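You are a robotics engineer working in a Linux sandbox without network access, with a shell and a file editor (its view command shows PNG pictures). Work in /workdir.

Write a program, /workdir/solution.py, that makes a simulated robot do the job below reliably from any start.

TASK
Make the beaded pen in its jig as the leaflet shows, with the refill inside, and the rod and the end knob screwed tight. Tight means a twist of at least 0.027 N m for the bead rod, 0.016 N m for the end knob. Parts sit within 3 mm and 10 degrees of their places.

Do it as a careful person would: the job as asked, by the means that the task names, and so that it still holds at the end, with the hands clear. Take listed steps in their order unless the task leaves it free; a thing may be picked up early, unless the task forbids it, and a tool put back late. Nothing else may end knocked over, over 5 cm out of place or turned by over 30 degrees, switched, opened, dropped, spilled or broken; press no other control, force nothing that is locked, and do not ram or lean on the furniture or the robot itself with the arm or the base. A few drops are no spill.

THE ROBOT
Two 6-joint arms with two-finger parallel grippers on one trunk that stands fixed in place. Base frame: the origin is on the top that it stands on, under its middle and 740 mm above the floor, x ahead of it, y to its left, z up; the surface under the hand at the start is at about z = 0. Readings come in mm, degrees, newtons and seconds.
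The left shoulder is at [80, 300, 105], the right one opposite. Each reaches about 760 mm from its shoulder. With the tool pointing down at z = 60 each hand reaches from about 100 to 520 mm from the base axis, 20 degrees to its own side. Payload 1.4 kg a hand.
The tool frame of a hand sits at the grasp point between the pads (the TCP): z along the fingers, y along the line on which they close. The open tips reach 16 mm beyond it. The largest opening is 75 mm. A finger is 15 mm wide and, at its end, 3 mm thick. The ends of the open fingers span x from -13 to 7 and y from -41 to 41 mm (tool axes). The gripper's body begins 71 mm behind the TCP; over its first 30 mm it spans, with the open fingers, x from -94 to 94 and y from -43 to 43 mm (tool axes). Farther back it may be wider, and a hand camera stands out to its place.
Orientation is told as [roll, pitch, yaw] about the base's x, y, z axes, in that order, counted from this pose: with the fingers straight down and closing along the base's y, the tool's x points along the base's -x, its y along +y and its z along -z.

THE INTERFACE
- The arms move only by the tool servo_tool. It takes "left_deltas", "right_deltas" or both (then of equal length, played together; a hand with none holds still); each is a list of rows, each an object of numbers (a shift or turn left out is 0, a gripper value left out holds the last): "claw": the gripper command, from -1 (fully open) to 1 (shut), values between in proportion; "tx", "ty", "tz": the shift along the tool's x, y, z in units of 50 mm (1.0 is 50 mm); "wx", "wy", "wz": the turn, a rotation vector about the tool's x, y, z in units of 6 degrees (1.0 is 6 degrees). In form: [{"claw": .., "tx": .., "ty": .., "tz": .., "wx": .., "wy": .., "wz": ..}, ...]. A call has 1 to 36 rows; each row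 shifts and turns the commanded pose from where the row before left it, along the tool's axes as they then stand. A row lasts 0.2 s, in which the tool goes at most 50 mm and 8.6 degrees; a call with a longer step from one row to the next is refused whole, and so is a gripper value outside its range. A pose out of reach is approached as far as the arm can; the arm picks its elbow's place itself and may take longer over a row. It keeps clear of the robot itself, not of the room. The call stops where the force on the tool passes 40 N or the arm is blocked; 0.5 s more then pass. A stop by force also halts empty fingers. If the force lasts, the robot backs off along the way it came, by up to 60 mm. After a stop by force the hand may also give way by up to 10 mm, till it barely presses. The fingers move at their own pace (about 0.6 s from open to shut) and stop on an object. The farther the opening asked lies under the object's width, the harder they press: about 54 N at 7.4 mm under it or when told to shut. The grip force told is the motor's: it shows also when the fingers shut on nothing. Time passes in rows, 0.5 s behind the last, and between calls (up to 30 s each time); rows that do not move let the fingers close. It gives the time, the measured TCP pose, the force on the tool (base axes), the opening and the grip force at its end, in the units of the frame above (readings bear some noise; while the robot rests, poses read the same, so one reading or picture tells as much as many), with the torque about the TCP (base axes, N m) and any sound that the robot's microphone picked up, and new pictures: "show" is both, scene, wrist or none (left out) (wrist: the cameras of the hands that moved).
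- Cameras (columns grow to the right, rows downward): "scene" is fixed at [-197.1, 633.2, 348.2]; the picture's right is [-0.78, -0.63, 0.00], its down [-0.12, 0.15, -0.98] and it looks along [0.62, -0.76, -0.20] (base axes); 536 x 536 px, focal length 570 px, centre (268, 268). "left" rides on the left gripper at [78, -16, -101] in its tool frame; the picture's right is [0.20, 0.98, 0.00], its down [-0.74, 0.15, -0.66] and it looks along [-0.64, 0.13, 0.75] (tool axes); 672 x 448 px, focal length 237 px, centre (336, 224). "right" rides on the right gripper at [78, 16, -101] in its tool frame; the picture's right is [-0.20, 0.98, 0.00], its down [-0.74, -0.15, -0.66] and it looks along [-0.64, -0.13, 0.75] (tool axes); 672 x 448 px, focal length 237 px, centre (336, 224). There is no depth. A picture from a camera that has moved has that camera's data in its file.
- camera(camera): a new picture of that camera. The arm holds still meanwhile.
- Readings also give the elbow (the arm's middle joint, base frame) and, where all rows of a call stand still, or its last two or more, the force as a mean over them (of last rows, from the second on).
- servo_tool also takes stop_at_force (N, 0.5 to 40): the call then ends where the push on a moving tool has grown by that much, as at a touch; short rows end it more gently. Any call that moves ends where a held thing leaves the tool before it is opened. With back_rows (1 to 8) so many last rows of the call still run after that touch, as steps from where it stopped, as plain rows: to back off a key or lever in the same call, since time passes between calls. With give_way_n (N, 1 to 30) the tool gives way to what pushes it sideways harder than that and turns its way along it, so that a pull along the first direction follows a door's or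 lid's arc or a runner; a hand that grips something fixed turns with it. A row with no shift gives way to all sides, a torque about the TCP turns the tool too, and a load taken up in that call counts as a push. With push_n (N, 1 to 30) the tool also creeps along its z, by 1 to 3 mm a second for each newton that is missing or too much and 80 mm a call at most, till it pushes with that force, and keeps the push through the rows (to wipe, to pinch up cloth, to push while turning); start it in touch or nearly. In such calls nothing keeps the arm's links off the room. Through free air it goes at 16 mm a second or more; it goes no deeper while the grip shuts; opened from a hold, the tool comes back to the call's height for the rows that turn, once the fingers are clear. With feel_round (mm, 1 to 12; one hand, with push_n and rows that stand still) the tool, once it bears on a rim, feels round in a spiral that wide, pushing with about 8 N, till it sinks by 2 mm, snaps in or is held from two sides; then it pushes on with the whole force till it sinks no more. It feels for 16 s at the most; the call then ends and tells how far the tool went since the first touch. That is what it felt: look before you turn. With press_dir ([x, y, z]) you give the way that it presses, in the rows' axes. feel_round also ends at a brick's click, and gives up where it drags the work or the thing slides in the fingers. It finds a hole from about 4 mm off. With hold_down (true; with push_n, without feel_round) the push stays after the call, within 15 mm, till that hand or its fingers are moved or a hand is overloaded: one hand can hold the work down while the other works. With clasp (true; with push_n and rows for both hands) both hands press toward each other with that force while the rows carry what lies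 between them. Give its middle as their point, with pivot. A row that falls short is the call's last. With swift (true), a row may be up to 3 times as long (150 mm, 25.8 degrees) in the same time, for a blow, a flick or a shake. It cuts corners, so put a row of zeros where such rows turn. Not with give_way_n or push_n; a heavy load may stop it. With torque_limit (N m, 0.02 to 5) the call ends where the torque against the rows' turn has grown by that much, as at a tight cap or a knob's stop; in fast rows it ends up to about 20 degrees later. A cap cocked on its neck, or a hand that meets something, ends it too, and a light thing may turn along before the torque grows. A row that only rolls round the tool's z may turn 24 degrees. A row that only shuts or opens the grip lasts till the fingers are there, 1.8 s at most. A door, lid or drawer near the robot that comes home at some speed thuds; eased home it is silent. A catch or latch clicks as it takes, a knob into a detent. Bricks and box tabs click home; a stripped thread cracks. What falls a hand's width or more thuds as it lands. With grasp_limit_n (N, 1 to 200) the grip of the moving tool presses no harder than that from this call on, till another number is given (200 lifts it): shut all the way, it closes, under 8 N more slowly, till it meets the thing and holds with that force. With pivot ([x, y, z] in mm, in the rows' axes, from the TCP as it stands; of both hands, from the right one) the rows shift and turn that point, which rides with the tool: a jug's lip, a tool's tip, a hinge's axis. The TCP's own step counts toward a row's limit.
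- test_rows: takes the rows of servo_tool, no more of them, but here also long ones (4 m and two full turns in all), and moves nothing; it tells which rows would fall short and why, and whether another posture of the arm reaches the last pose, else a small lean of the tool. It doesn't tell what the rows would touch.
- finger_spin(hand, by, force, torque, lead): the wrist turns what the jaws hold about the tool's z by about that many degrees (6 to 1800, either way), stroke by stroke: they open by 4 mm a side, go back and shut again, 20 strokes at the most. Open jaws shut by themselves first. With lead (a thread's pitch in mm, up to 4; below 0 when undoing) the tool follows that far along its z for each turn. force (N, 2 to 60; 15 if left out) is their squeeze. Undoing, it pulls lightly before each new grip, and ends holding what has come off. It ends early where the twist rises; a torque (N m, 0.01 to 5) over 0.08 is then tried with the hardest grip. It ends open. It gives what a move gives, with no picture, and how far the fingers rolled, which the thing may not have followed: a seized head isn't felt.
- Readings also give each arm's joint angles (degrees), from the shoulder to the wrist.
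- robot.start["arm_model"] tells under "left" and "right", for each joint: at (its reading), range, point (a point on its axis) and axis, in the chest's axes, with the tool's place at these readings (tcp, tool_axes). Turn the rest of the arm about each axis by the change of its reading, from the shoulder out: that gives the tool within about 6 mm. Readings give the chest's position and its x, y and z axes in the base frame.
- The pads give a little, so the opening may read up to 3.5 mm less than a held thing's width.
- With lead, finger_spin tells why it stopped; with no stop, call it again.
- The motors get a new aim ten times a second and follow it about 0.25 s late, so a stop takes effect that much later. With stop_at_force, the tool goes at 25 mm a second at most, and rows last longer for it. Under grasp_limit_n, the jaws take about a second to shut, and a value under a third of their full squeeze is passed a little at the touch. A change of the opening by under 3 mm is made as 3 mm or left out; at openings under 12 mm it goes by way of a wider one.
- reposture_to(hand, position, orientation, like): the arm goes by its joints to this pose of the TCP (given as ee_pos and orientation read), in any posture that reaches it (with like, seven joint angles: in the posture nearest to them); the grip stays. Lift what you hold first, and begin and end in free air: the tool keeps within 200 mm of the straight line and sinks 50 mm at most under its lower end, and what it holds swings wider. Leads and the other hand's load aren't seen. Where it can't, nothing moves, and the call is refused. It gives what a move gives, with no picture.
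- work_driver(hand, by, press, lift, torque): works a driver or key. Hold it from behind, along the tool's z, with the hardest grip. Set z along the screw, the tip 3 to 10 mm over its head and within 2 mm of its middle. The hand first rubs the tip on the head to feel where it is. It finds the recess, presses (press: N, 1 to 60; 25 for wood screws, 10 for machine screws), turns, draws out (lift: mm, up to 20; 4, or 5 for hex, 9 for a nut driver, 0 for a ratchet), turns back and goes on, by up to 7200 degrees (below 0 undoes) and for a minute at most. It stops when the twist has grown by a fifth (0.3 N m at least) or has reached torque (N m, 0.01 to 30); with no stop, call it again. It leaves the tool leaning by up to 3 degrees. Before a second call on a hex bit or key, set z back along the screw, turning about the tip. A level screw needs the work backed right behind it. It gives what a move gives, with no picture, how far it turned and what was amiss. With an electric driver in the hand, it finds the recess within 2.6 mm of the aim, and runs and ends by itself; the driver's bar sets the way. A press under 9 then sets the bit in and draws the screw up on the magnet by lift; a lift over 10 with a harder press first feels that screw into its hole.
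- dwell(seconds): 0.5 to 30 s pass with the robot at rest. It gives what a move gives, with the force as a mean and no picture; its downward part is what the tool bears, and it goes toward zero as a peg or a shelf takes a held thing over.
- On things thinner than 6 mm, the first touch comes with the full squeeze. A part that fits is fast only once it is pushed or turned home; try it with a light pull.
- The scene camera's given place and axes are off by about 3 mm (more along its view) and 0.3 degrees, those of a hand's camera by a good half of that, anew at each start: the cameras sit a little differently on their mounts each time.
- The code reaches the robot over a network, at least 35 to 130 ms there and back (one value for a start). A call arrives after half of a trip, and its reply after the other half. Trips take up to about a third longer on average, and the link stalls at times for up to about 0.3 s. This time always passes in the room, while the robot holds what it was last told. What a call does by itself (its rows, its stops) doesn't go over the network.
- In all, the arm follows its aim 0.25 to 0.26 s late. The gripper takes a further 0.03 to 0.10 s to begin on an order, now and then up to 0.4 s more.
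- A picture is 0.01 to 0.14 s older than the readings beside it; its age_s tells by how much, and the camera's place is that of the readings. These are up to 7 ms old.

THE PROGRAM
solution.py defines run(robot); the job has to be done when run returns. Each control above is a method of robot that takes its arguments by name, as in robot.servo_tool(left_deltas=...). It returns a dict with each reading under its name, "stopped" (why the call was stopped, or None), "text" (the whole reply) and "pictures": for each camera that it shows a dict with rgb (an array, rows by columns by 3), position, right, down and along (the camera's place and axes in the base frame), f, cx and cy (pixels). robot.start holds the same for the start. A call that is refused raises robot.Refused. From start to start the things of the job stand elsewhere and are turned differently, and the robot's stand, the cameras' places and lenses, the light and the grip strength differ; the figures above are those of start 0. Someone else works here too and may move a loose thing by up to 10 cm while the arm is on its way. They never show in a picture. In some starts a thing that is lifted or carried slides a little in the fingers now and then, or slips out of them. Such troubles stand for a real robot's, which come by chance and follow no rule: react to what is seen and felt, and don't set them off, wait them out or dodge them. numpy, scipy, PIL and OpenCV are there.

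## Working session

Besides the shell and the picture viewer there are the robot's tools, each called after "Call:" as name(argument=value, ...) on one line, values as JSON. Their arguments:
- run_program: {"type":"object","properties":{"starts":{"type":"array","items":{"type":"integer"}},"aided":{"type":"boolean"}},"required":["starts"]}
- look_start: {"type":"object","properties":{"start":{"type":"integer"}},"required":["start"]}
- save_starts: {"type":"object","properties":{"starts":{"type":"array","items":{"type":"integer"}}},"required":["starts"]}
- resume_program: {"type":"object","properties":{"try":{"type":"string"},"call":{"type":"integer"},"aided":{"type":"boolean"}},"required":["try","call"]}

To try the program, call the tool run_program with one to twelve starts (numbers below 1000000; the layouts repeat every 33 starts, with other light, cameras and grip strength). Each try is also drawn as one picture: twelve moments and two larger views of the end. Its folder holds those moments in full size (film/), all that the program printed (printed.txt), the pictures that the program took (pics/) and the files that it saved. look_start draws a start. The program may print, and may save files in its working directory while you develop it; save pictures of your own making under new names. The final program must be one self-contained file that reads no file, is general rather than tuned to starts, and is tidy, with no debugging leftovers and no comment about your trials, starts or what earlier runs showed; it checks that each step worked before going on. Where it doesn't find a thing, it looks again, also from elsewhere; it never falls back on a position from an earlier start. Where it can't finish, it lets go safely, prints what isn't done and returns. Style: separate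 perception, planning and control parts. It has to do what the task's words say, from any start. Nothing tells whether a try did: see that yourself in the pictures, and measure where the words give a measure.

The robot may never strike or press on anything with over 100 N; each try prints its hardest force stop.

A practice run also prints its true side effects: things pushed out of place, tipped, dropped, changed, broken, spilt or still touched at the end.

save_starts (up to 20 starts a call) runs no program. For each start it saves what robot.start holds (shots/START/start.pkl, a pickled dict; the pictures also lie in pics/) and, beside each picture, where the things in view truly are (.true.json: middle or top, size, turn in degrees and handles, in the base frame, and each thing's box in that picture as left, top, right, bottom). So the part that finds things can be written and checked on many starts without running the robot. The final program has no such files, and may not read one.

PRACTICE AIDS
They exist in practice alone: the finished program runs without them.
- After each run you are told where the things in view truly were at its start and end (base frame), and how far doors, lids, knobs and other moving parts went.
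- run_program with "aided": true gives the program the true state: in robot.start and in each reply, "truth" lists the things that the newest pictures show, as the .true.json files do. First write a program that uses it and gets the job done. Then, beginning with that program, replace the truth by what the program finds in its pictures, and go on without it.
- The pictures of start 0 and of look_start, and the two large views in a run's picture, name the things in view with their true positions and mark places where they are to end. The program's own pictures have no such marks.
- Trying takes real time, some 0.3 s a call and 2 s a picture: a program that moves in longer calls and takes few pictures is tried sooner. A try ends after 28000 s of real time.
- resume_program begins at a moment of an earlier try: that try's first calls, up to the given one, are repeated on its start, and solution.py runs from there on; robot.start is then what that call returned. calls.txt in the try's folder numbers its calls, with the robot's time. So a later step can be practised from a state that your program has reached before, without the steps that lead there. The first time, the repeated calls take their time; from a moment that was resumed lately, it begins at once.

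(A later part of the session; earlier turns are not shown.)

```bash
cd /workdir && cat src/70_job.py
```

```text
# ======================================================================================
# Control: the job
# ======================================================================================

REST = ((220, 330, 180), 0, 10)  # poses in the base frame, as for the left arm: place, azimuth and lean
FIRST_RISE = ((375, 300, 150), 0, 3)
SURVEY = [((220, 230, 195), -25, 10), ((310, 330, 170), -70, 10), ((250, 120, 180), -45, 12),
          ((165, 110, 160), -10, 0), ((320, 70, 175), -15, 22), ((330, 310, 170), 5, 18), ((170, 330, 150), 10, 0)]
CARRY_FORCE = 10.0
ENTRY_DEPTH = 6.0  # how far a part goes on before it is checked
TRIES = 7


class Bench:
    """Finds the station and the loose parts with the hands' cameras, and keeps the scene up to date."""

    def __init__(self, robot):
        self.robot, self.scene = robot, Scene(pen_with([]))
        self.arms = [Arm(robot, side, self.scene) for side in ("left", "right")]
        self.arms[0].other, self.arms[1].other = self.arms[::-1]

    def rest(self, arm):
        joints = arm.posed(*REST)
        if np.abs(arm.joints - joints).max() > 3:
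            arm.travel(joints)

    def survey(self):
        """Calibrates both arms on the boards, and finds the leaflet and the loose parts."""
        for arm in self.arms:
            arm.take_in(self.robot.start["pictures"][arm.side])
            arm.move(sum((arm.rows_along(joint_line(arm.aim, arm.posed(*pose)), 120)
                          for pose in (FIRST_RISE, SURVEY[0])), []))
        views = [view for arm in self.arms for view in self.calibrate(arm)]
        self.scene.base = find_base([arm.calibration for arm in self.arms])
        self.scene.leaflet = Leaflet(find_leaflet(views))
        self.scene.parts = [Part(ROD, np.r_[ROD_STAND, BOARD_TOP]), Part(REFILL, np.r_[SLEEVE, BOARD_TOP])]
        self.note(find_parts(self.screened(views), *self.bounds()))

    def calibrate(self, arm):
        views = []
        for pose in SURVEY:
            arm.move(arm.rows_along(joint_line(arm.aim, arm.posed(*pose)), 190))
            if not any(view.screws for view in views):
                arm.calibration.placement = np.eye(4)
                arm.calibration.placement = np.linalg.inv(find_station(arm.snap()))
            views.append(arm.look())
        arm.move(arm.rows_along(joint_line(arm.aim, arm.posed(*REST)), 190))
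        arm.calibration.rework(views)
        if sum(view.screws for view in views) < 12:
            raise Trouble("the %s camera does not find the boards" % arm.side)
        return [view for view in views if view.screws]

    def bounds(self):
        left, right = (arm.foot[:2] for arm in self.arms)
        return right + [0, -180], left + [540, 180]

    def screened(self, views):
        """The views with those things hidden that could be mistaken for loose parts."""
        screens = [self.scene.leaflet.corners, body_of_revolution([(8, 40), (8, BARREL_TOP + 3)], 8)]
        screens += [to_world(self.scene.base, body + arm.chain.points[0] * [1, 1, 0]) for arm in self.arms
                    for body in (box_corners([-42, -106, 0], [42, 106, 5]), body_of_revolution([(48, 0), (48, 140)], 12))]
        screens += self.scene.pen.bodies() + [part.bodies()[0] for part in self.scene.parts if part.shape is ROD]
        return [view.behind(view.screens + screens) for view in views]

    def note(self, parts):
        """Takes newly measured parts into the scene, in place of what was known there."""
        self.scene.parts = [old for old in self.scene.parts
                            if all(np.linalg.norm(old.place - new.place) > 9 for new in parts)] + parts

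    def known(self, shape):
        return [part for part in self.scene.parts if part.shape is shape]

    def looks_at(self, place, count):
        """Close views of a place on the table from several sides."""
        views = []
        for _ in range(count):
            plans = [(plan_look(self.scene, arm, place, [view.eye for view in views]), arm) for arm in self.arms]
            (score, joints), arm = max(plans, key=lambda plan: plan[0][0])
            if joints is not None:
                self.rest(arm.other)
                arm.travel(joints, NEARLY_SHUT)
                views.append(arm.look())
        return views

    def looks_round(self):
        """Views of the whole table."""
        views = []
        for arm in self.arms:
            self.rest(arm.other)
            for joints in (plan_overview(self.scene, arm, *pose) for pose in SURVEY):
                if joints is not None:
                    arm.travel(joints, NEARLY_SHUT)
                    views.append(arm.look())
        return views

    def spot(self, shape, views, low, high):
        """Takes in what some views show within bounds; tells whether a part of a shape is known then."""
        if shape in (ROD, REFILL):
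            self.note(find_stick(self.screened(views), shape, low, high))
        else:
            self.note(find_parts(self.screened(views), low, high))
        return bool(self.known(shape))

    def search(self, shape, place):
        """Looks for a part round the place where it was last, then everywhere, and then closely, patch by patch."""
        if place is not None and self.spot(shape, self.looks_at(place, 4), place[:2] - 120, place[:2] + 120):
            return
        if self.spot(shape, self.looks_round(), *self.bounds()):
            return
        for patch in grid_of([-90, 70], [-300, -100, 100, 300], [0]):
            if self.spot(shape, self.looks_at(patch, 3), patch[:2] - 120, patch[:2] + 120):
                return
        raise Failure("the %s is nowhere to be seen" % shape.name)

    def examine(self, part):
        """Measures afresh, from close by, what lies where a part is thought to be."""
        middle = part.at(part.shape.pieces[0].points[:, 2].mean())
        views = self.looks_at(middle, 3)
        self.scene.parts.remove(part)
        self.spot(part.shape, views, middle[:2] - 30, middle[:2] + 30)
        for seen in self.scene.parts:
            seen.examined |= np.linalg.norm(seen.at(seen.shape.pieces[0].points[:, 2].mean()) - middle) < 30


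class Job(Bench):
    """Carries out the steps of the leaflet."""

    def __init__(self, robot):
        super().__init__(robot)
        self.done = []
        self.pen_axis = UP
        self.last_seen = None  # where the part in hand or in view was last

    # ---- taking and putting down

    def fetch(self, step):
        """The arm that holds the part of a step, so that it can go on the pen."""
        seat = pen_seat(step)
        for arm in self.arms:
            if arm.load and plan_hold(self.scene, arm, arm.load, seat):
                return arm
            if arm.load:
                self.put_down(arm)
        for _ in range(TRIES):
            if not self.known(step.shape):
                self.search(step.shape, self.last_seen)
            plans = [(plan_pick(self.scene, self.arms, part, seat), part) for part in self.known(step.shape)]
            grasp, part = max(plans, key=lambda plan: plan[0].score if plan[0] else -np.inf)
            self.last_seen = part.place
            if not part.examined and (grasp is None or part.axis[2] < 0.99):
                self.examine(part)
            elif grasp:
                return self.pick(grasp, part)
            else:
                self.relay(step.shape, seat)
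        raise Trouble("the %s does not come to lie so that it can be taken" % step.shape.name)

    def relay(self, shape, seat):
        """Puts a part that lies awkwardly down in a better way."""
        for part in self.known(shape):
            plan = plan_relay(self.scene, self.arms, part, seat)
            if plan:
                return self.put_down(self.pick(plan[0], part), [plan[1]])
        raise Failure("no hand can get at the %s where it lies" % shape.name)

    def place_of(self, arm, part, doubt):
        """Where an arm's camera now shows a part that stands about, or None."""
        view = arm.look().between_fingers(arm.tool).up_to(part.place, PEG_BODIES)
        return measure([view], part, [doubt, doubt, 0.2], 0)

    def pick(self, grasp, part):
        """Looks at a part from close by, takes it and lifts it; tells the arm that holds it."""
        arm, back = grasp.arm, -grasp.tool[:3, 2]
        self.rest(arm.other)
        arm.travel(arm.solve(shifted(grasp.tool, HOVER * back))[0][0], max(grasp.opening, 30))
        seen = self.place_of(arm, part, 2.5)
        if seen is None:
            self.scene.parts.remove(part)
            raise Trouble("the %s is not where it was" % part.shape.name)
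        goal = shifted(grasp.tool, (seen.place - part.place) * [1, 1, 0])
        part.place = seen.place
        arm.fingers(grasp.opening)
        arm.slide(shifted(goal, 8 * back), 60)
        arm.slide(goal)
        seen = self.place_of(arm, part, 1.5) or part
        point = to_world(goal, GRIP_SPOT) + (seen.place - part.place) * [1, 1, 0]
        part.place = seen.place
        arm.settle(point, GRIP_SPOT, [0.8, 0.8, 0.9])
        arm.fingers(0, CARRY_FORCE)
        if not arm.grips(part.shape):
            arm.fingers(grasp.opening)
            arm.withdraw()
            self.examine(part)
            raise Trouble("the fingers did not shut on the %s" % part.shape.name)
        load = (self.place_of(arm, part, 1.5) or part).moved(np.linalg.inv(arm.tool))
        arm.load = Part(part.shape, load.place, load.axis * np.sign(load.axis @ grasp.load.axis))
        self.scene.parts.remove(part)
        arm.slide(shifted(arm.tool, 40 * UP), 50)
        return arm

    def put_down(self, arm, seats=()):
        """Sets an arm's load down on the table, upright if it can."""
        shape = arm.load.shape
        self.rest(arm.other)
        for seat in chain(seats, table_seats(self.scene, arm, shape, RESTING_AXES)):
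            hold = plan_hold(self.scene, arm, arm.load, seat)
            if hold:
                break
        else:
            raise Failure("the %s cannot be put down" % shape.name)
        arm.travel(arm.solve(presenting(arm.load, seat.entry, hold.azimuth, seat.axis))[0][0])
        arm.look()
        arm.slide(presenting(arm.load, seat.end + (hold.short - 0.5) * UP, hold.azimuth, seat.axis), 25)
        part = settled(Part(shape, seat.end, seat.axis))
        self.scene.parts.append(part)
        self.last_seen = part.place
        arm.let_go()
        return part

    # ---- putting a part on the pen

    def on_pen(self, height):
        return (height - BARREL_PIVOT[2]) * self.pen_axis * [1, 1, 0] + height * UP

    def sight(self, arm):
        """Measures the load and the pen with both cameras; tells whether the pen showed."""
        views = [arm.look(), arm.other.look()]
        between, tilt = [view.between_fingers(arm.tool) for view in views], 0 if arm.load.shape.is_ball else 2.5
        load = measure(between, arm.load.moved(arm.tool), 1.5, tilt) or measure(between, arm.load.moved(arm.tool), 4, tilt)
        if load is None:
            raise Trouble("the %s does not show in the fingers" % arm.load.shape.name)
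        arm.load, self.last_seen = load.moved(np.linalg.inv(arm.tool)), load.place * [1, 1, 0]
        pen = measure([view.behind(view.screens + load.bodies()) for view in views],
                      replace(self.scene.pen, axis=self.pen_axis), [0.8, 0.8, 0.5], 1.5)
        if pen:
            self.pen_axis = unit(pen.at(self.scene.pen.shape.points[:, 2].max()) - BARREL_PIVOT)
        return pen is not None

    def line_up(self, arm, step):
        """Brings the load's foot just above the top of the pen; tells how it is held there."""
        seat, foot = pen_seat(step), step.shape.foot
        hold = plan_hold(self.scene, arm, arm.load, seat)
        if hold is None:
            raise Trouble("the %s cannot go on the pen as it is held" % step.shape.name)
        self.rest(arm.other)
        arm.travel(arm.solve(presenting(arm.load, self.on_pen(step.top + 12 - foot), hold.azimuth))[0][0])
        watch = plan_watch(self.scene, arm.other, arm, seat.end - seat.entry + hold.short * UP)
        if watch is None:
            raise Trouble("the other hand finds no place to watch from")
        arm.other.travel(watch, NEARLY_SHUT)
        for attempt in range(6):
            if not self.sight(arm):
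                raise Trouble("the top of the pen does not show")
            spot = arm.load.at(foot)
            lowered = arm.calibration.tools(arm.dipped(ENTRY_GAP))[0]
            drift = (to_world(lowered, spot) - to_world(arm.calibration.tools(arm.aim)[0], spot)) * [1, 1, 0]
            goal = presenting(arm.load, self.on_pen(step.top) + (ENTRY_GAP - foot) * UP - drift, hold.azimuth)
            miss = to_world(goal, spot) - to_world(arm.tool, spot)
            if np.linalg.norm(miss / [0.7, 0.7, 1.5]) < 1 + 0.2 * attempt:
                return hold
            if (np.abs(pose_error(goal, arm.tool)) > [6, 6, 4, 5, 5, 8]).any():
                arm.slide(goal)
            arm.settle(to_world(goal, spot), spot, [0.5, 0.5, 1.2])
        raise Trouble("the %s does not come into line with the pen" % step.shape.name)

    def enter(self, arm, step, hold):
        """Lowers a part that is lined up a little way onto the pen, and makes sure that it went on."""
        lined_up = arm.tool
        arm.move(arm.rows_along(arm.dipped(ENTRY_GAP + ENTRY_DEPTH), 15), 0)
        self.sight(arm)
        foot = arm.load.moved(arm.tool).at(step.shape.foot)
        if foot[2] > step.top - 2.0 or np.linalg.norm(foot - self.on_pen(foot[2])) > 2.5:
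            arm.slide(shifted(lined_up, 5 * UP), 20)
            raise Trouble("the %s did not go on" % step.shape.name)

    def bring(self, step):
        """Takes the part of a step to the pen and lets it go there."""
        arm = self.fetch(step)
        hold = self.line_up(arm, step)
        self.enter(arm, step, hold)
        arm.slide(presenting(arm.load, pen_seat(step).end + (hold.short - bool(step.thread)) * UP, hold.azimuth), 35, 0)
        arm.let_go()
        self.pen_axis = UP

    def height_on_pen(self, step, views):
        """The height at which some views show the part of a step on the pen, or None."""
        guess = Part(step.shape, step.loose_height * UP)
        piece = PLUG_END if step.shape is REFILL else step.shape.pieces[0]
        seen = measure(views, guess, [1.5, 1.5, 1.5], 0, [piece])
        return seen and seen.place[2]

    def side_look(self, step):
        place = (step.loose_height + step.shape.pieces[0].points[:, 2].max()) * UP
        arm = min(self.arms, key=lambda arm: np.linalg.norm(arm.tool[:3, 3] - place))
        self.rest(arm.other)
        joints = plan_side_look(self.scene, arm, place)
        if joints is not None:
            arm.travel(joints, NEARLY_SHUT)
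        return arm.look()

    def is_on(self, step):
        """Whether the part of a step sits on the pen, if only loosely."""
        for look in (lambda: [arm.look() for arm in self.arms], lambda: [self.side_look(step)]):
            height = self.height_on_pen(step, look())
            if height and step.height - 2 < height < step.loose_height + 2:
                return True
        return False

    # ---- screwing

    def stroke(self, arm, step, arc, force):
        """Grips a part on the pen, turns it along an arc, lets go and turns back."""
        arm.fingers(0, force)
        if not arm.grips(step.shape):
            raise Trouble("the fingers did not shut on the %s" % step.shape.name)
        arm.send(arm.rows_through(shifted(arc, np.outer(np.linspace(0.5, 2, len(arc)), -UP)), 100))
        arm.fingers(step.shape.width + 9)
        arm.move(arm.rows_through(arc[::-1], 100), 0.2)

    def screw(self, step):
        """Turns a part that sits on the pen till it is down, and tightens it."""
        arm, arc = plan_strokes(self.scene, self.arms, step)
        self.rest(arm.other)
        arm.travel(arm.solve(shifted(arc[0], -HOVER * arc[0, :3, 2]))[0][0], step.shape.width + 20)
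        arm.look()
        arm.slide(arc[0])
        arm.look()
        sweep = np.linalg.norm(pose_error(arc[0], arc[-1])[3:])
        for force in [step.thread.running] * int(np.ceil(step.thread.turn / sweep)) + [step.thread.tightening] * 2:
            self.stroke(arm, step, arc, force)
        arm.withdraw()
        height = self.height_on_pen(step, [self.side_look(step)])
        if height is None or height > step.height + step.thread.travel / 2:
            raise Trouble("the %s has not gone down on its thread" % step.shape.name)

    # ---- the whole

    def recover(self):
        """Brings the hands clear after some trouble, and takes note of a part that has left the fingers."""
        for arm in self.arms:
            if arm.load and not arm.grips(arm.load.shape):
                self.last_seen, arm.load = arm.load.moved(arm.tool).place * [1, 1, 0], None
                self.robot.dwell(seconds=2)
            if arm.load:
                foot = arm.load.moved(arm.tool).at(arm.load.shape.foot)
                clear = self.scene.pen.balls()[:, 2].max() + 12 if np.linalg.norm(foot[:2]) < 20 else 45
                if foot[2] < clear:
                    arm.slide(shifted(arm.tool, (clear - foot[2]) * UP), 30)
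            elif Room(self.scene, arm, arm.opening, alone=True).gap(arm.joints)[0] < 8:
                arm.fingers(max(arm.opening, 8) + 4)
                arm.withdraw()

    def persist(self, action, step):
        for attempt in range(TRIES):
            try:
                if attempt:
                    self.recover()
                return action(step, attempt)
            except Trouble as trouble:
                print("Trying again, as %s." % trouble)
        raise Failure("the %s does not go on" % step.shape.name)

    def put_on(self, step, attempt):
        holder = next((arm for arm in self.arms if arm.load), None)
        if holder and attempt % 3 == 2:
            self.examine(self.put_down(holder))
        elif attempt and not holder and np.linalg.norm(self.last_seen) < 20 and self.is_on(step):
            return
        self.bring(step)
        if not self.is_on(step):
            raise Trouble("the %s does not show on the pen" % step.shape.name)

    def carry_out(self):
        self.survey()
        for step in leaflet_steps():
            self.last_seen = None
            self.persist(self.put_on, step)
            self.scene.pen = pen_with(self.done + [step])
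            if step.thread:
                self.persist(lambda step, _: self.screw(step), step)
            self.done.append(step)

    def clear_away(self):
        """Puts down what is still held, and takes both hands away."""
        self.recover()
        for arm in self.arms:
            if arm.load:
                self.put_down(arm)
        for arm in self.arms:
            self.rest(arm)


def run(robot):
    job = Job(robot)
    for action in (job.carry_out, job.clear_away):
        try:
            action()
        except (Trouble, Failure) as reason:
            print("Stopped, as %s." % reason)
    left = [step.shape.name for step in leaflet_steps()[len(job.done):]]
    print("Not done: %s." % ", ".join(left) if left else "The pen is complete.")
```

```bash
cd /workdir && cat src/55_grasps.py src/60_arm.py
```

```text
# ======================================================================================
# Planning: grasps, holds and viewpoints
# ======================================================================================

GRIP_SPOT = np.array([1.5, 0.0, 11.0])  # the place between the pads at which parts are held
TIP_ROUNDING = 0.6  # the fingers' corners are round, so they stop short of the model's by this much
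WIDE_OPEN, NEARLY_SHUT = 75.0, 14.0
HOVER = 50.0  # how far back a hand stands before it closes in on a part
ENTRY_GAP = 2.5  # how far above the pen a part is lined up


@dataclass
class Seat:
    """Where a part's origin comes down: it starts at entry and may drop the last of the way to end."""
    entry: np.ndarray
    end: np.ndarray
    drop: float = 0.0
    axis: np.ndarray = field(default_factory=UP.copy)


@dataclass
class Hold:
    """How a hand presents its load at a seat, and how far short of the end it has to let go."""
    score: float
    azimuth: float
    short: float


@dataclass
class Grasp:
    """How a hand takes a part: the pose and opening at the part, and the part's pose in the hand."""
    score: float
    arm: object
    tool: np.ndarray
    opening: float
    load: Part


def presenting(load, point, azimuths, axis=UP):
    """Tool poses that stand a held part at a point along an axis, with the hand turned to some azimuths."""
    upright = swing(FINGERS_DOWN @ load.axis, UP) @ FINGERS_DOWN
    rotations = swing(UP, axis) @ turn(np.multiply.outer(azimuths, UP)) @ upright
    return frame(rotations, point - rotations @ load.place)


def lean_of(tools):
    return np.degrees(np.arccos(np.clip(-tools[..., 2, 2], -1, 1)))


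def hold_options(arm, loads, seat):
    """For each load and each of some azimuths: how well the arm can reach a seat, or minus infinity."""
    offsets = np.arange(-105, 106, 15)
    azimuths = arm.outward(seat.end) + offsets
    tools = np.array([presenting(load, seat.entry, azimuths, seat.axis) for load in loads])
    joints, reached = arm.solve(tools, 3.0)
    spare = np.where(reached, arm.chain.spare(joints), -np.inf).reshape(tools.shape[:2])
    askew = np.abs(wrap(azimuth_of(-tools[..., :3, 0] + tools[..., :3, 2]) - arm.outward(seat.end)))
    return azimuths, 0.2 * np.minimum(spare, 10) - 0.02 * askew - 0.05 * np.abs(lean_of(tools) - 24)


def plan_hold(scene, arm, load, seat, ignore=None):
    """The best way for an arm to bring its load down on a seat and draw back from it, or None."""
    azimuths, (scores,) = hold_options(arm, [load], seat)
    length = np.linalg.norm(seat.entry - seat.end)
    shorts = np.linspace(length, 0, int(length / 1.5) + 2)
    rooms = [Room(scene, arm, load.shape.width + gap, ignore=ignore, alone=True) for gap in (0, 7)]
    best = None
    for index in np.argsort(-scores)[:min(5, np.isfinite(scores).sum())]:
        if best and best.score > scores[index]:
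            break
        bottom = presenting(load, seat.end, azimuths[index], seat.axis)
        joints, good = arm.solve(shifted(bottom, np.outer(shorts / length, seat.entry - seat.end)))
        for fine, floor, coarse in (room.gaps(joints) for room in rooms):
            good &= (fine > 0.3) & (floor > 0) & (coarse > 5)
        short = shorts[np.cumprod(good).sum() - 1]
        score = scores[index] - 0.04 * short
        if good[0] and short <= seat.drop and (best is None or score > best.score):
            best = Hold(score, azimuths[index], short)
    return best


def grasp_pose(part, azimuth, lean):
    """The tool pose that holds a part: as deep between the pads as what it lies on allows."""
    to_fingertip = np.array([np.clip(lean / 10, -4, 2.5), 0, 3.5])
    for share in np.linspace(0, 1, 8):
        tool = tool_pose(part.at(part.shape.grip), azimuth, lean, GRIP_SPOT + share * to_fingertip)
        clearance = to_world(tool, FINGER_PIECES[0])[:, 2].min() - surface_under(part.place) + TIP_ROUNDING
        if clearance > 0:
            break
    return shifted(tool, UP * max(0.0, -clearance))


def grasp_options(scene, arm, part):
    """The grasps with which an arm can come at a part, shut on it and lift it."""
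    outward = arm.outward(part.place)
    azimuths = outward + np.arange(-105, 106, 15)
    if abs(part.axis[2]) < 0.99:
        azimuths = np.r_[azimuths, azimuth_of(part.axis) + np.array([0, 180])]
    across = np.abs(np.array([heading(azimuth + 90) for azimuth in azimuths]) @ part.axis)
    choices = grid_of(azimuths[across < (0.5 if part.shape.is_ball else 0.09)], np.arange(-30, 46, 5))
    tools = np.array([grasp_pose(part, azimuth, lean) for azimuth, lean in choices])
    stages = np.array([tools, shifted(tools, -HOVER * tools[:, :3, 2]), shifted(tools, 40 * UP)])
    joints, reached = arm.solve(stages)
    keep = reached.reshape(3, -1).all(0)
    if not keep.any():
        return []
    joints, tools, choices = joints.reshape(3, -1, 6)[:, keep], tools[keep], choices[keep]
    ease = 0.1 * np.minimum(arm.chain.spare(joints).min(0), 10) - 0.01 * np.abs(wrap(choices[:, 0] - outward))
    ease -= 2 * np.abs(tools[:, :3, 1] @ part.axis) + 0.01 * np.linalg.norm(part.place - arm.foot)
    sights = unit((tools @ arm.calibration.mount)[:, :3, 3] - part.at(part.shape.grip))
    sights = np.pad(part.at(part.shape.grip) + sights[:, None] * np.arange(10, 60, 4)[:, None], ((0, 0), (0, 0), (0, 1)))
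    ease += 0.4 * np.minimum(ball_gaps(sights, Room(scene, arm, 0, ignore=part).things), 4)
    shut = np.array([Room(scene, arm, part.shape.width, ignore=part, alone=True).gaps(stage) for stage in joints[::2]])
    openings, scores = part.shape.width + np.array([12, 8, 5]), []
    for opening in openings:
        room = Room(scene, arm, opening, alone=True)
        fine, floor, coarse = np.concatenate([[room.gaps(stage) for stage in joints[:2]], shut]).min(0)
        score = ease + np.minimum(fine, 4) + 0.3 * np.minimum(coarse, 12) + 0.01 * opening
        scores.append(np.where((fine > 0.8) & (floor > -TIP_ROUNDING - 0.1) & (coarse > 4), score, -np.inf))
    grasps = []
    for tool, score, opening in zip(tools, np.max(scores, 0), openings[np.argmax(scores, 0)]):
        load = part.moved(np.linalg.inv(tool))
        for sign in (1, -1) if part.shape.either_way_up else (1,):
            if np.isfinite(score) and sign * load.axis[2] < 0.1:
                grasps.append(Grasp(score, arm, tool, opening, Part(load.shape, load.place, sign * load.axis)))
    return grasps


def choose_grasp(scene, part, grasps, seat):
    """Of some grasps of one arm, the best from which the part can be brought to a seat, or None."""
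    if not grasps:
        return None
    keys = np.round([8 * grasp.load.axis for grasp in grasps], 1)
    _, first, kinds = np.unique(keys, axis=0, return_index=True, return_inverse=True)
    reach = hold_options(grasps[0].arm, [grasps[index].load for index in first], seat)[1].max(1)
    scores = np.array([grasp.score for grasp in grasps]) + reach[kinds.ravel()]
    best, tried = None, set()
    for index in np.argsort(-scores)[:np.isfinite(scores).sum()]:
        grasp, kind = grasps[index], kinds.ravel()[index]
        if len(tried) > 12 or best and best.score > scores[index]:
            break
        hold = None if kind in tried else plan_hold(scene, grasp.arm, grasp.load, seat, part)
        tried.add(kind)
        if hold and (best is None or grasp.score + hold.score > best.score):
            best = replace(grasp, score=grasp.score + hold.score)
    return best


def pen_seat(step):
    """The seat of a step on the pen; what is not screwed on may slide down the last of the way."""
    end, drop = (step.loose_height, 1.5) if step.thread else (step.height + 1, 40.0)
    return Seat((step.top + ENTRY_GAP - step.shape.foot) * UP, end * UP, drop)


def table_seats(scene, arm, shape, axes, ignore=None):
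    """Seats on bare table for a part, along each of some axes, at places that lie handy for an arm."""
    spots = grid_of(np.arange(-140, 61, 20), np.arange(-340, 341, 20), [0])
    things = np.vstack([FIXTURES] + [part.balls() for part in scene.things() if part is not ignore])
    spots = spots[(ball_gaps(np.pad(spots, ((0, 0), (0, 1)))[:, None], things) > 35) & (surface_under(spots) == 0)]
    own, other = (np.linalg.norm((spots - foot)[:, :2], axis=1) for foot in (arm.foot, arm.other.foot))
    for axis in axes:
        for reach in (290, 230):
            spot = spots[np.argmin(np.abs(own - reach) + 0.3 * other)]
            end = resting(shape, spot, turn(arm.outward(spot) * UP) @ axis)
            yield Seat(end.place + 30 * UP, end.place, 3.0, end.axis)


RESTING_AXES = [UP] + [turn(tilt * heading(azimuth + 90)) @ UP for tilt in (18, 60, 90) for azimuth in (0, 180, 90, 270)]


def plan_pick(scene, arms, part, seat):
    """The best grasp from which a part can go straight to a seat, or None."""
    grasps = [choose_grasp(scene, part, grasp_options(scene, arm, part), seat) for arm in arms]
    return max(filter(None, grasps), key=lambda grasp: grasp.score, default=None)


def plan_relay(scene, arms, part, seat):
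    """A grasp and a seat on the table from which a part that lies awkwardly can go on to its seat, or None."""
    options = [(arm, grasp_options(scene, arm, part)) for arm in arms]
    others = replace(scene, parts=[thing for thing in scene.parts if thing is not part])
    for axis in RESTING_AXES:
        for arm, grasps in options:
            for stop in table_seats(scene, arm, part.shape, [axis], part):
                grasp = choose_grasp(scene, part, grasps, stop)
                if grasp and plan_pick(others, arms, settled(Part(part.shape, stop.end, stop.axis)), seat):
                    return grasp, stop
    return None


def settled(part):
    """A part as it comes to rest when it is let go: a little tilt rights itself."""
    return resting(part.shape, part.place, UP) if angle_between(part.axis, UP) < 20 else part


def viewpoints(arm, place, distances, leans, pixels):
    """Motor angles from which a place shows at one of some spots of the picture, counted in focal lengths.

    Also tells the camera's places, and its distances from the place along its axis.
    """
    azimuth, lean, distance, index = grid_of(arm.outward(place) + np.arange(-75, 76, 15), leans, distances,
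                                             range(len(pixels))).T
    sights = unit(np.pad(pixels, ((0, 0), (0, 1)), constant_values=1))[index.astype(int)] * distance[:, None]
    rotations = turn(np.outer(azimuth, UP)) @ turn(np.outer(lean, [0, -1, 0])) @ FINGERS_DOWN
    tools = frame(rotations, place - np.einsum("nab,nb->na", rotations, to_world(arm.calibration.mount, sights)))
    joints, reached = arm.solve(tools, 3.0)
    return joints[reached], (tools[reached] @ arm.calibration.mount)[:, :3, 3], sights[reached, 2]


def plan_look(scene, arm, place, earlier):
    """A score and motor angles (or None) for a close look at a place on the table, from another side than before."""
    joints, eyes, _ = viewpoints(arm, place, (170, 210, 260), (-20, -10, 0, 10, 20), [(0, -0.3), (0, -0.65)])
    if not len(joints):
        return -np.inf, None
    rays = unit(eyes - place)
    news = np.min([np.linalg.norm(rays - unit(eye - place), axis=1) for eye in earlier] + [np.full(len(rays), 0.8)], 0)
    score = news - np.linalg.norm(eyes - place, axis=1) / 300 + 0.3 * rays[:, 2]
    score[Room(scene, arm, WIDE_OPEN, alone=True).gap(joints) < 20] = -np.inf
    return score.max(), joints[score.argmax()] if np.isfinite(score.max()) else None


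def plan_overview(scene, arm, place, azimuth, lean):
    """Motor angles for a pose of the survey, raised as far as the pen calls for, or None."""
    for rise in (0, 30, 60):
        joints = arm.posed(np.add(place, rise * UP), azimuth, lean + rise / 5)
        if arm.chain.spare(joints) > 2 and Room(scene, arm, WIDE_OPEN).gap(joints)[0] > 20:
            return joints
    return None


def plan_watch(scene, arm, holder, way):
    """Motor angles from which an arm sees the other one's load well, and is out of the way it will take.

    It looks past its shut fingers, with the side of the picture, which lets it stand close by.
    """
    load = holder.load.moved(holder.tool)
    place = load.at(load.shape.foot)
    joints, eyes, depths = viewpoints(arm, place, (170, 200, 230, 270), (15, 25, 35, 45),
                                      grid_of((-1.05, -0.7, 0.7, 1.05), (-0.3, 0.1)))
    if not len(joints):
        return None
    rim = to_world(holder.load.pose, load.shape.points[load.shape.points[:, 2] < load.shape.foot + 20][::5])
    lines = rim[:, None] + unit(to_local(holder.tool, eyes)[:, None] - rim)[:, :, None] * np.arange(3, 90, 6)[:, None]
    beside = np.abs(lines) * [0, 1, 0] + lines * [1, 0, 1] - [0, holder.opening / 2, 0]
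    seen = 1 - (np.min([solid.distance(beside) for solid in FINGER_SOLIDS], 0) < 1.5).any(-1).mean(-1)
    own = unit((to_world(holder.tool, holder.calibration.mount[:3, 3]) - place)[:2])
    rays = unit(eyes - place)
    crossing = np.abs(rays[:, 0] * own[1] - rays[:, 1] * own[0])
    score = np.minimum(seen, 0.6) * np.minimum(crossing, 0.85) / depths
    score *= np.clip(rays[:, 2] / 0.4, 0, 1) ** 0.5  # from above, the plain table is the background
    room = Room(scene, arm, NEARLY_SHUT)
    room.robot = np.vstack([holder.balls(holder.solve(shifted(holder.tool, way))[0][0]), room.robot])
    score[room.gap(joints) < 12] = 0
    return joints[score.argmax()] if score.max() > 0 else None


def plan_side_look(scene, arm, place):
    """Motor angles for a close and nearly level look at a place on the pen, or None."""
    joints, eyes, depths = viewpoints(arm, place, (170, 200, 230, 270), (15, 25, 35, 45),
                                      grid_of((-1.05, -0.7, 0.7, 1.05), (-0.3, 0.1)))
    if not len(joints):
        return None
    score = (1 - np.abs(unit(eyes - place)[:, 2] - 0.25)) / depths * (Room(scene, arm, NEARLY_SHUT).gap(joints) > 15)
    return joints[score.argmax()] if score.max() > 0 else None


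def plan_strokes(scene, arms, step):
    """The arm, and its poses along a clockwise arc about the pen, with which a part is best screwed on."""
    plans, offsets = [], np.arange(60, -61, -3)
    for arm in arms:
        room = Room(scene, arm, step.shape.width + 9, alone=True)
        for lean in (15, 25, 35, 45):
            grip = (step.loose_height + step.shape.grip) * UP
            tools = np.array([tool_pose(grip, arm.outward(grip) + offset, lean, GRIP_SPOT) for offset in offsets])
            good = np.ones(len(tools), bool)
            for stage in (tools, shifted(tools, -HOVER * tools[:, :3, 2])):
                joints, reached = arm.solve(stage, 3.0)
                good &= reached & (room.gaps(joints)[2] > 8)
            runs = [run[good[run]] for run in np.split(np.arange(len(good)), np.flatnonzero(~good))]
            run = max(runs, key=len)
            plans.append((len(run) - 0.2 * abs(lean - 25) - 0.01 * np.linalg.norm(arm.foot), arm, tools[run]))
    _, arm, tools = max(plans, key=lambda plan: plan[0])
    if len(tools) < 10:
        raise Trouble("no arm can turn the %s on the pen" % step.shape.name)
    return arm, tools
# ======================================================================================
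# Control: the arms
# ======================================================================================

class Arm:
    """One arm: its readings, its camera and its moves, in true poses of the world frame."""
    FINE_JOINTS = np.array([0.02, 1, 0.05, 1, 0.1, 6])  # how readily each joint is used for small corrections

    def __init__(self, robot, side, scene):
        self.robot, self.side, self.scene = robot, side, scene
        self.chain = Chain(robot.start, side)
        self.calibration = Calibration(self.chain)
        self.other = self.load = None
        self.mounts = []
        self.tint = table_tint(robot.start["pictures"][side])
        self.read(robot.start)
        self.aim = self.joints  # the motor angles that the present command is believed to stand for

    def read(self, reading):
        self.reading = reading
        self.joints = self.chain.read(reading, self.side)
        self.opening = reading[self.side + "_opening"]
        self.calibration.follow(self.joints)

    @property
    def tool(self):
        return self.calibration.tools(self.joints)[0]

    @property
    def foot(self):
        return to_world(self.scene.base, self.chain.points[0])

    def foot_balls(self):
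        return carried(self.scene.base[None], ARM_FOOT + np.r_[self.chain.points[0, :2], 0, 0])[0]

    def skeleton(self, joints):
        """The places of the joints for rows of motor angles; the calibration holds only towards the hand."""
        points = self.calibration.skeleton(joints)
        return points + np.array([1, 1, 0.5, 0, 0, 0])[:, None] * (self.foot - points[:, :1])

    def balls(self, joints=None):
        joints = self.joints if joints is None else joints
        riding = np.vstack([hand_balls(self.opening)] + ([self.load.balls()] if self.load else []))
        return np.vstack([link_balls(self.skeleton(joints))[0], carried(self.calibration.tools(joints), riding)[0]])

    def outward(self, point):
        """The azimuth from the arm's foot to a point."""
        return azimuth_of(np.asarray(point) - self.foot)

    def solve(self, poses, spare=2.0):
        """Motor angles for a row of poses, and which of them keep off the ends of the joints."""
        poses = np.reshape(poses, (-1, 4, 4))
        guess = np.tile(Calibration.USUAL_JOINTS.astype(float), (len(poses), 1))
        guess[:, 0] = self.chain.axes[0, 2] * self.outward(poses[:, :3, 3])
        guess[:, 5] = wrap(azimuth_of(-poses[:, :3, 0]) - self.outward(poses[:, :3, 3])) * self.chain.axes[5, 2] / 2
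        joints, reached = self.calibration.motors(poses, guess)
        return joints, reached & (self.chain.spare(joints) > spare)

    def posed(self, point, azimuth, lean):
        """Motor angles for a pose in the base frame, given as for the left arm."""
        sign = 1 if self.side == "left" else -1
        goal = tool_pose(np.multiply(point, [1, sign, 1]), sign * azimuth, lean)
        return self.chain.inverse(goal[None], Calibration.USUAL_JOINTS)[0][0]

    def take_in(self, picture):
        """A view from a picture of this hand's camera, at the pose that the motors tell."""
        told, measured = camera_on_tool(picture, read_pose(self.reading, self.side), self.opening)
        if measured is not None and self.opening > 74 and len(self.mounts) < 9:
            self.mounts.append(measured[:3, 3])
            self.calibration.mount = frame(told[:3, :3], np.median(self.mounts, 0))
        elif not self.mounts:
            self.calibration.mount = told
        view = View(picture, self.tool @ self.calibration.mount, self.tint)
        view.joints, view.slack, view.tool = self.joints, self.calibration.slack, self.tool
        return view.behind([to_world(view.tool, piece) for piece in hand_pieces(self.opening)[:7]])

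    def snap(self):
        return self.take_in(self.robot.camera(camera=self.side)["pictures"][self.side])

    def look(self):
        """A view whose pose is registered to the boards, with both hands hidden in it."""
        view = self.snap()
        self.calibration.register(view)
        return view.behind([to_world(view.tool, piece) for piece in hand_pieces(self.opening)[:7]]
                           + [to_world(self.other.tool, piece) for piece in hand_pieces(self.other.opening)])

    def send(self, rows, **options):
        """Plays rows; tells whether they ran to their end."""
        for first in range(0, len(rows), 36):
            try:
                reply = self.robot.servo_tool(**{self.side + "_deltas": rows[first:first + 36]}, **options)
            except self.robot.Refused as refusal:
                self.aim = self.joints
                raise Trouble("a move was refused (%s)" % refusal)
            self.read(reply)
            self.other.read(reply)
            if reply["stopped"] or np.abs(self.joints - self.aim).max() > 6 and first + 36 >= len(rows):
                self.aim = self.joints
                return False
        return True

    def rows_along(self, path, speed, spin=36.0):
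        """Rows that follow a path of motor angles, easing in and out, at mm and degrees a second."""
        path = np.vstack([self.aim, path])
        poses = self.chain.forward(path)[0]
        steps = pose_error(poses[1:], poses[:-1])
        times = np.max([np.linalg.norm(steps[:, :3], axis=1) / speed, np.linalg.norm(steps[:, 3:], axis=1) / spin,
                        np.abs(np.diff(path, axis=0)).max(1) / (1.5 * spin)], 0)
        clock = np.r_[0, np.cumsum(times + 1e-9)]
        count = int(clock[-1] / 0.2) + (3 if clock[-1] > 0.6 else 1)
        shares = np.minimum(np.minimum(np.arange(count), np.arange(count)[::-1]) + 1, 3 if count > 5 else 1)
        marks = np.r_[0, np.cumsum(shares)] / shares.sum() * clock[-1]
        poses = self.chain.forward(np.column_stack([np.interp(marks, clock, column) for column in path.T]))[0]
        moves = np.linalg.inv(poses[:-1]) @ poses[1:]
        values = np.hstack([moves[:, :3, 3] / 50, turn_vector(moves[:, :3, :3]) / 6])
        self.aim = path[-1]
        return [dict(zip(("tx", "ty", "tz", "wx", "wy", "wz"), row)) for row in values.tolist()]

    def rows_through(self, poses, speed, spin=36.0):
        joints, reached = self.solve(poses, 0.5)
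        if not reached.all():
            raise Trouble("a place is out of the %s arm's reach" % self.side)
        return self.rows_along(joints, speed, spin)

    def rows_to(self, goal, speed=40.0):
        return self.rows_through(between(self.calibration.tools(self.aim)[0], goal, GRIP_SPOT), speed)

    def move(self, rows, trust=0.4):
        """Plays rows in free air, and learns from where they end how the command has drifted."""
        if not self.send(rows):
            raise Trouble("the %s arm was stopped on its way" % self.side)
        self.aim = self.aim + trust * (self.joints - self.aim)

    def travel(self, joints, opening=None):
        """Goes round what is in the way to some motor angles, setting the fingers as it goes."""
        room = Room(self.scene, self, max(opening or 0, self.opening), self.load)
        legs = free_path(room, self.chain, self.joints, joints)
        rows = [row for leg in legs for row in self.rows_along(leg, 130 if self.load else 190)]
        if opening is not None:
            rows[0]["claw"] = 1 - opening / 37.5
        self.move(rows + [{}] * max(0, 4 - len(rows)))

    def slide(self, goal, speed=40.0, trust=0.4):
        self.move(self.rows_to(goal, speed), trust)

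    def settle(self, point, spot, tolerance, tries=6):
        """Brings a spot of the tool the last few millimetres to a point; tells the miss that is left.

        The joints stick and have play, so as few as will do are swung out a little and brought in anew.
        """
        for attempt in range(tries + 1):
            miss = point - to_world(self.tool, spot)
            if np.linalg.norm(miss / tolerance) < 1 + 0.1 * attempt or attempt == tries:
                return miss
            places = self.calibration.tools(self.joints + 0.01 * np.eye(6)) @ np.r_[spot, 1]
            effects = (places[:, :3] - to_world(self.tool, spot)).T / 0.01
            change = self.FINE_JOINTS * np.linalg.lstsq(effects * self.FINE_JOINTS, miss, rcond=None)[0]
            needed = np.linalg.norm(effects * change / np.reshape(tolerance, (-1, 1)), axis=0)
            used = needed >= min(0.6, needed.max())
            goal = self.aim + used * (change - 0.4 * np.clip(change, -0.35, 0.35))
            outswing = goal + used * np.where(np.abs(effects[2]) > 0.5, np.sign(effects[2]), -np.sign(change)) * 0.8
            self.move(self.rows_along(outswing, 100) + [{}] + self.rows_along(goal, 100), 0)

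    def dipped(self, depth):
        """Motor angles that lower the hand by the shoulder alone; one joint moves truer than several."""
        shoulder = np.eye(6)[1]
        return self.aim - depth * shoulder / self.chain.jacobian(self.aim)[1][0, 2, 1]

    def fingers(self, opening, force=None):
        """Opens the fingers to a width, or shuts them with a force."""
        options = {} if force is None else {"grasp_limit_n": force}
        self.send([{"claw": 1 - opening / 37.5}, {}], **options)

    def grips(self, shape):
        """Whether the fingers stand as they would on a part of some shape."""
        return max(1.0, shape.width - 3.8) < self.opening < shape.width + 1.2

    def withdraw(self):
        self.slide(shifted(self.tool, -HOVER * self.tool[:3, 2]), 60)

    def let_go(self):
        width, self.load = self.load.shape.width, None
        self.fingers(width + 7)
        self.withdraw()
```

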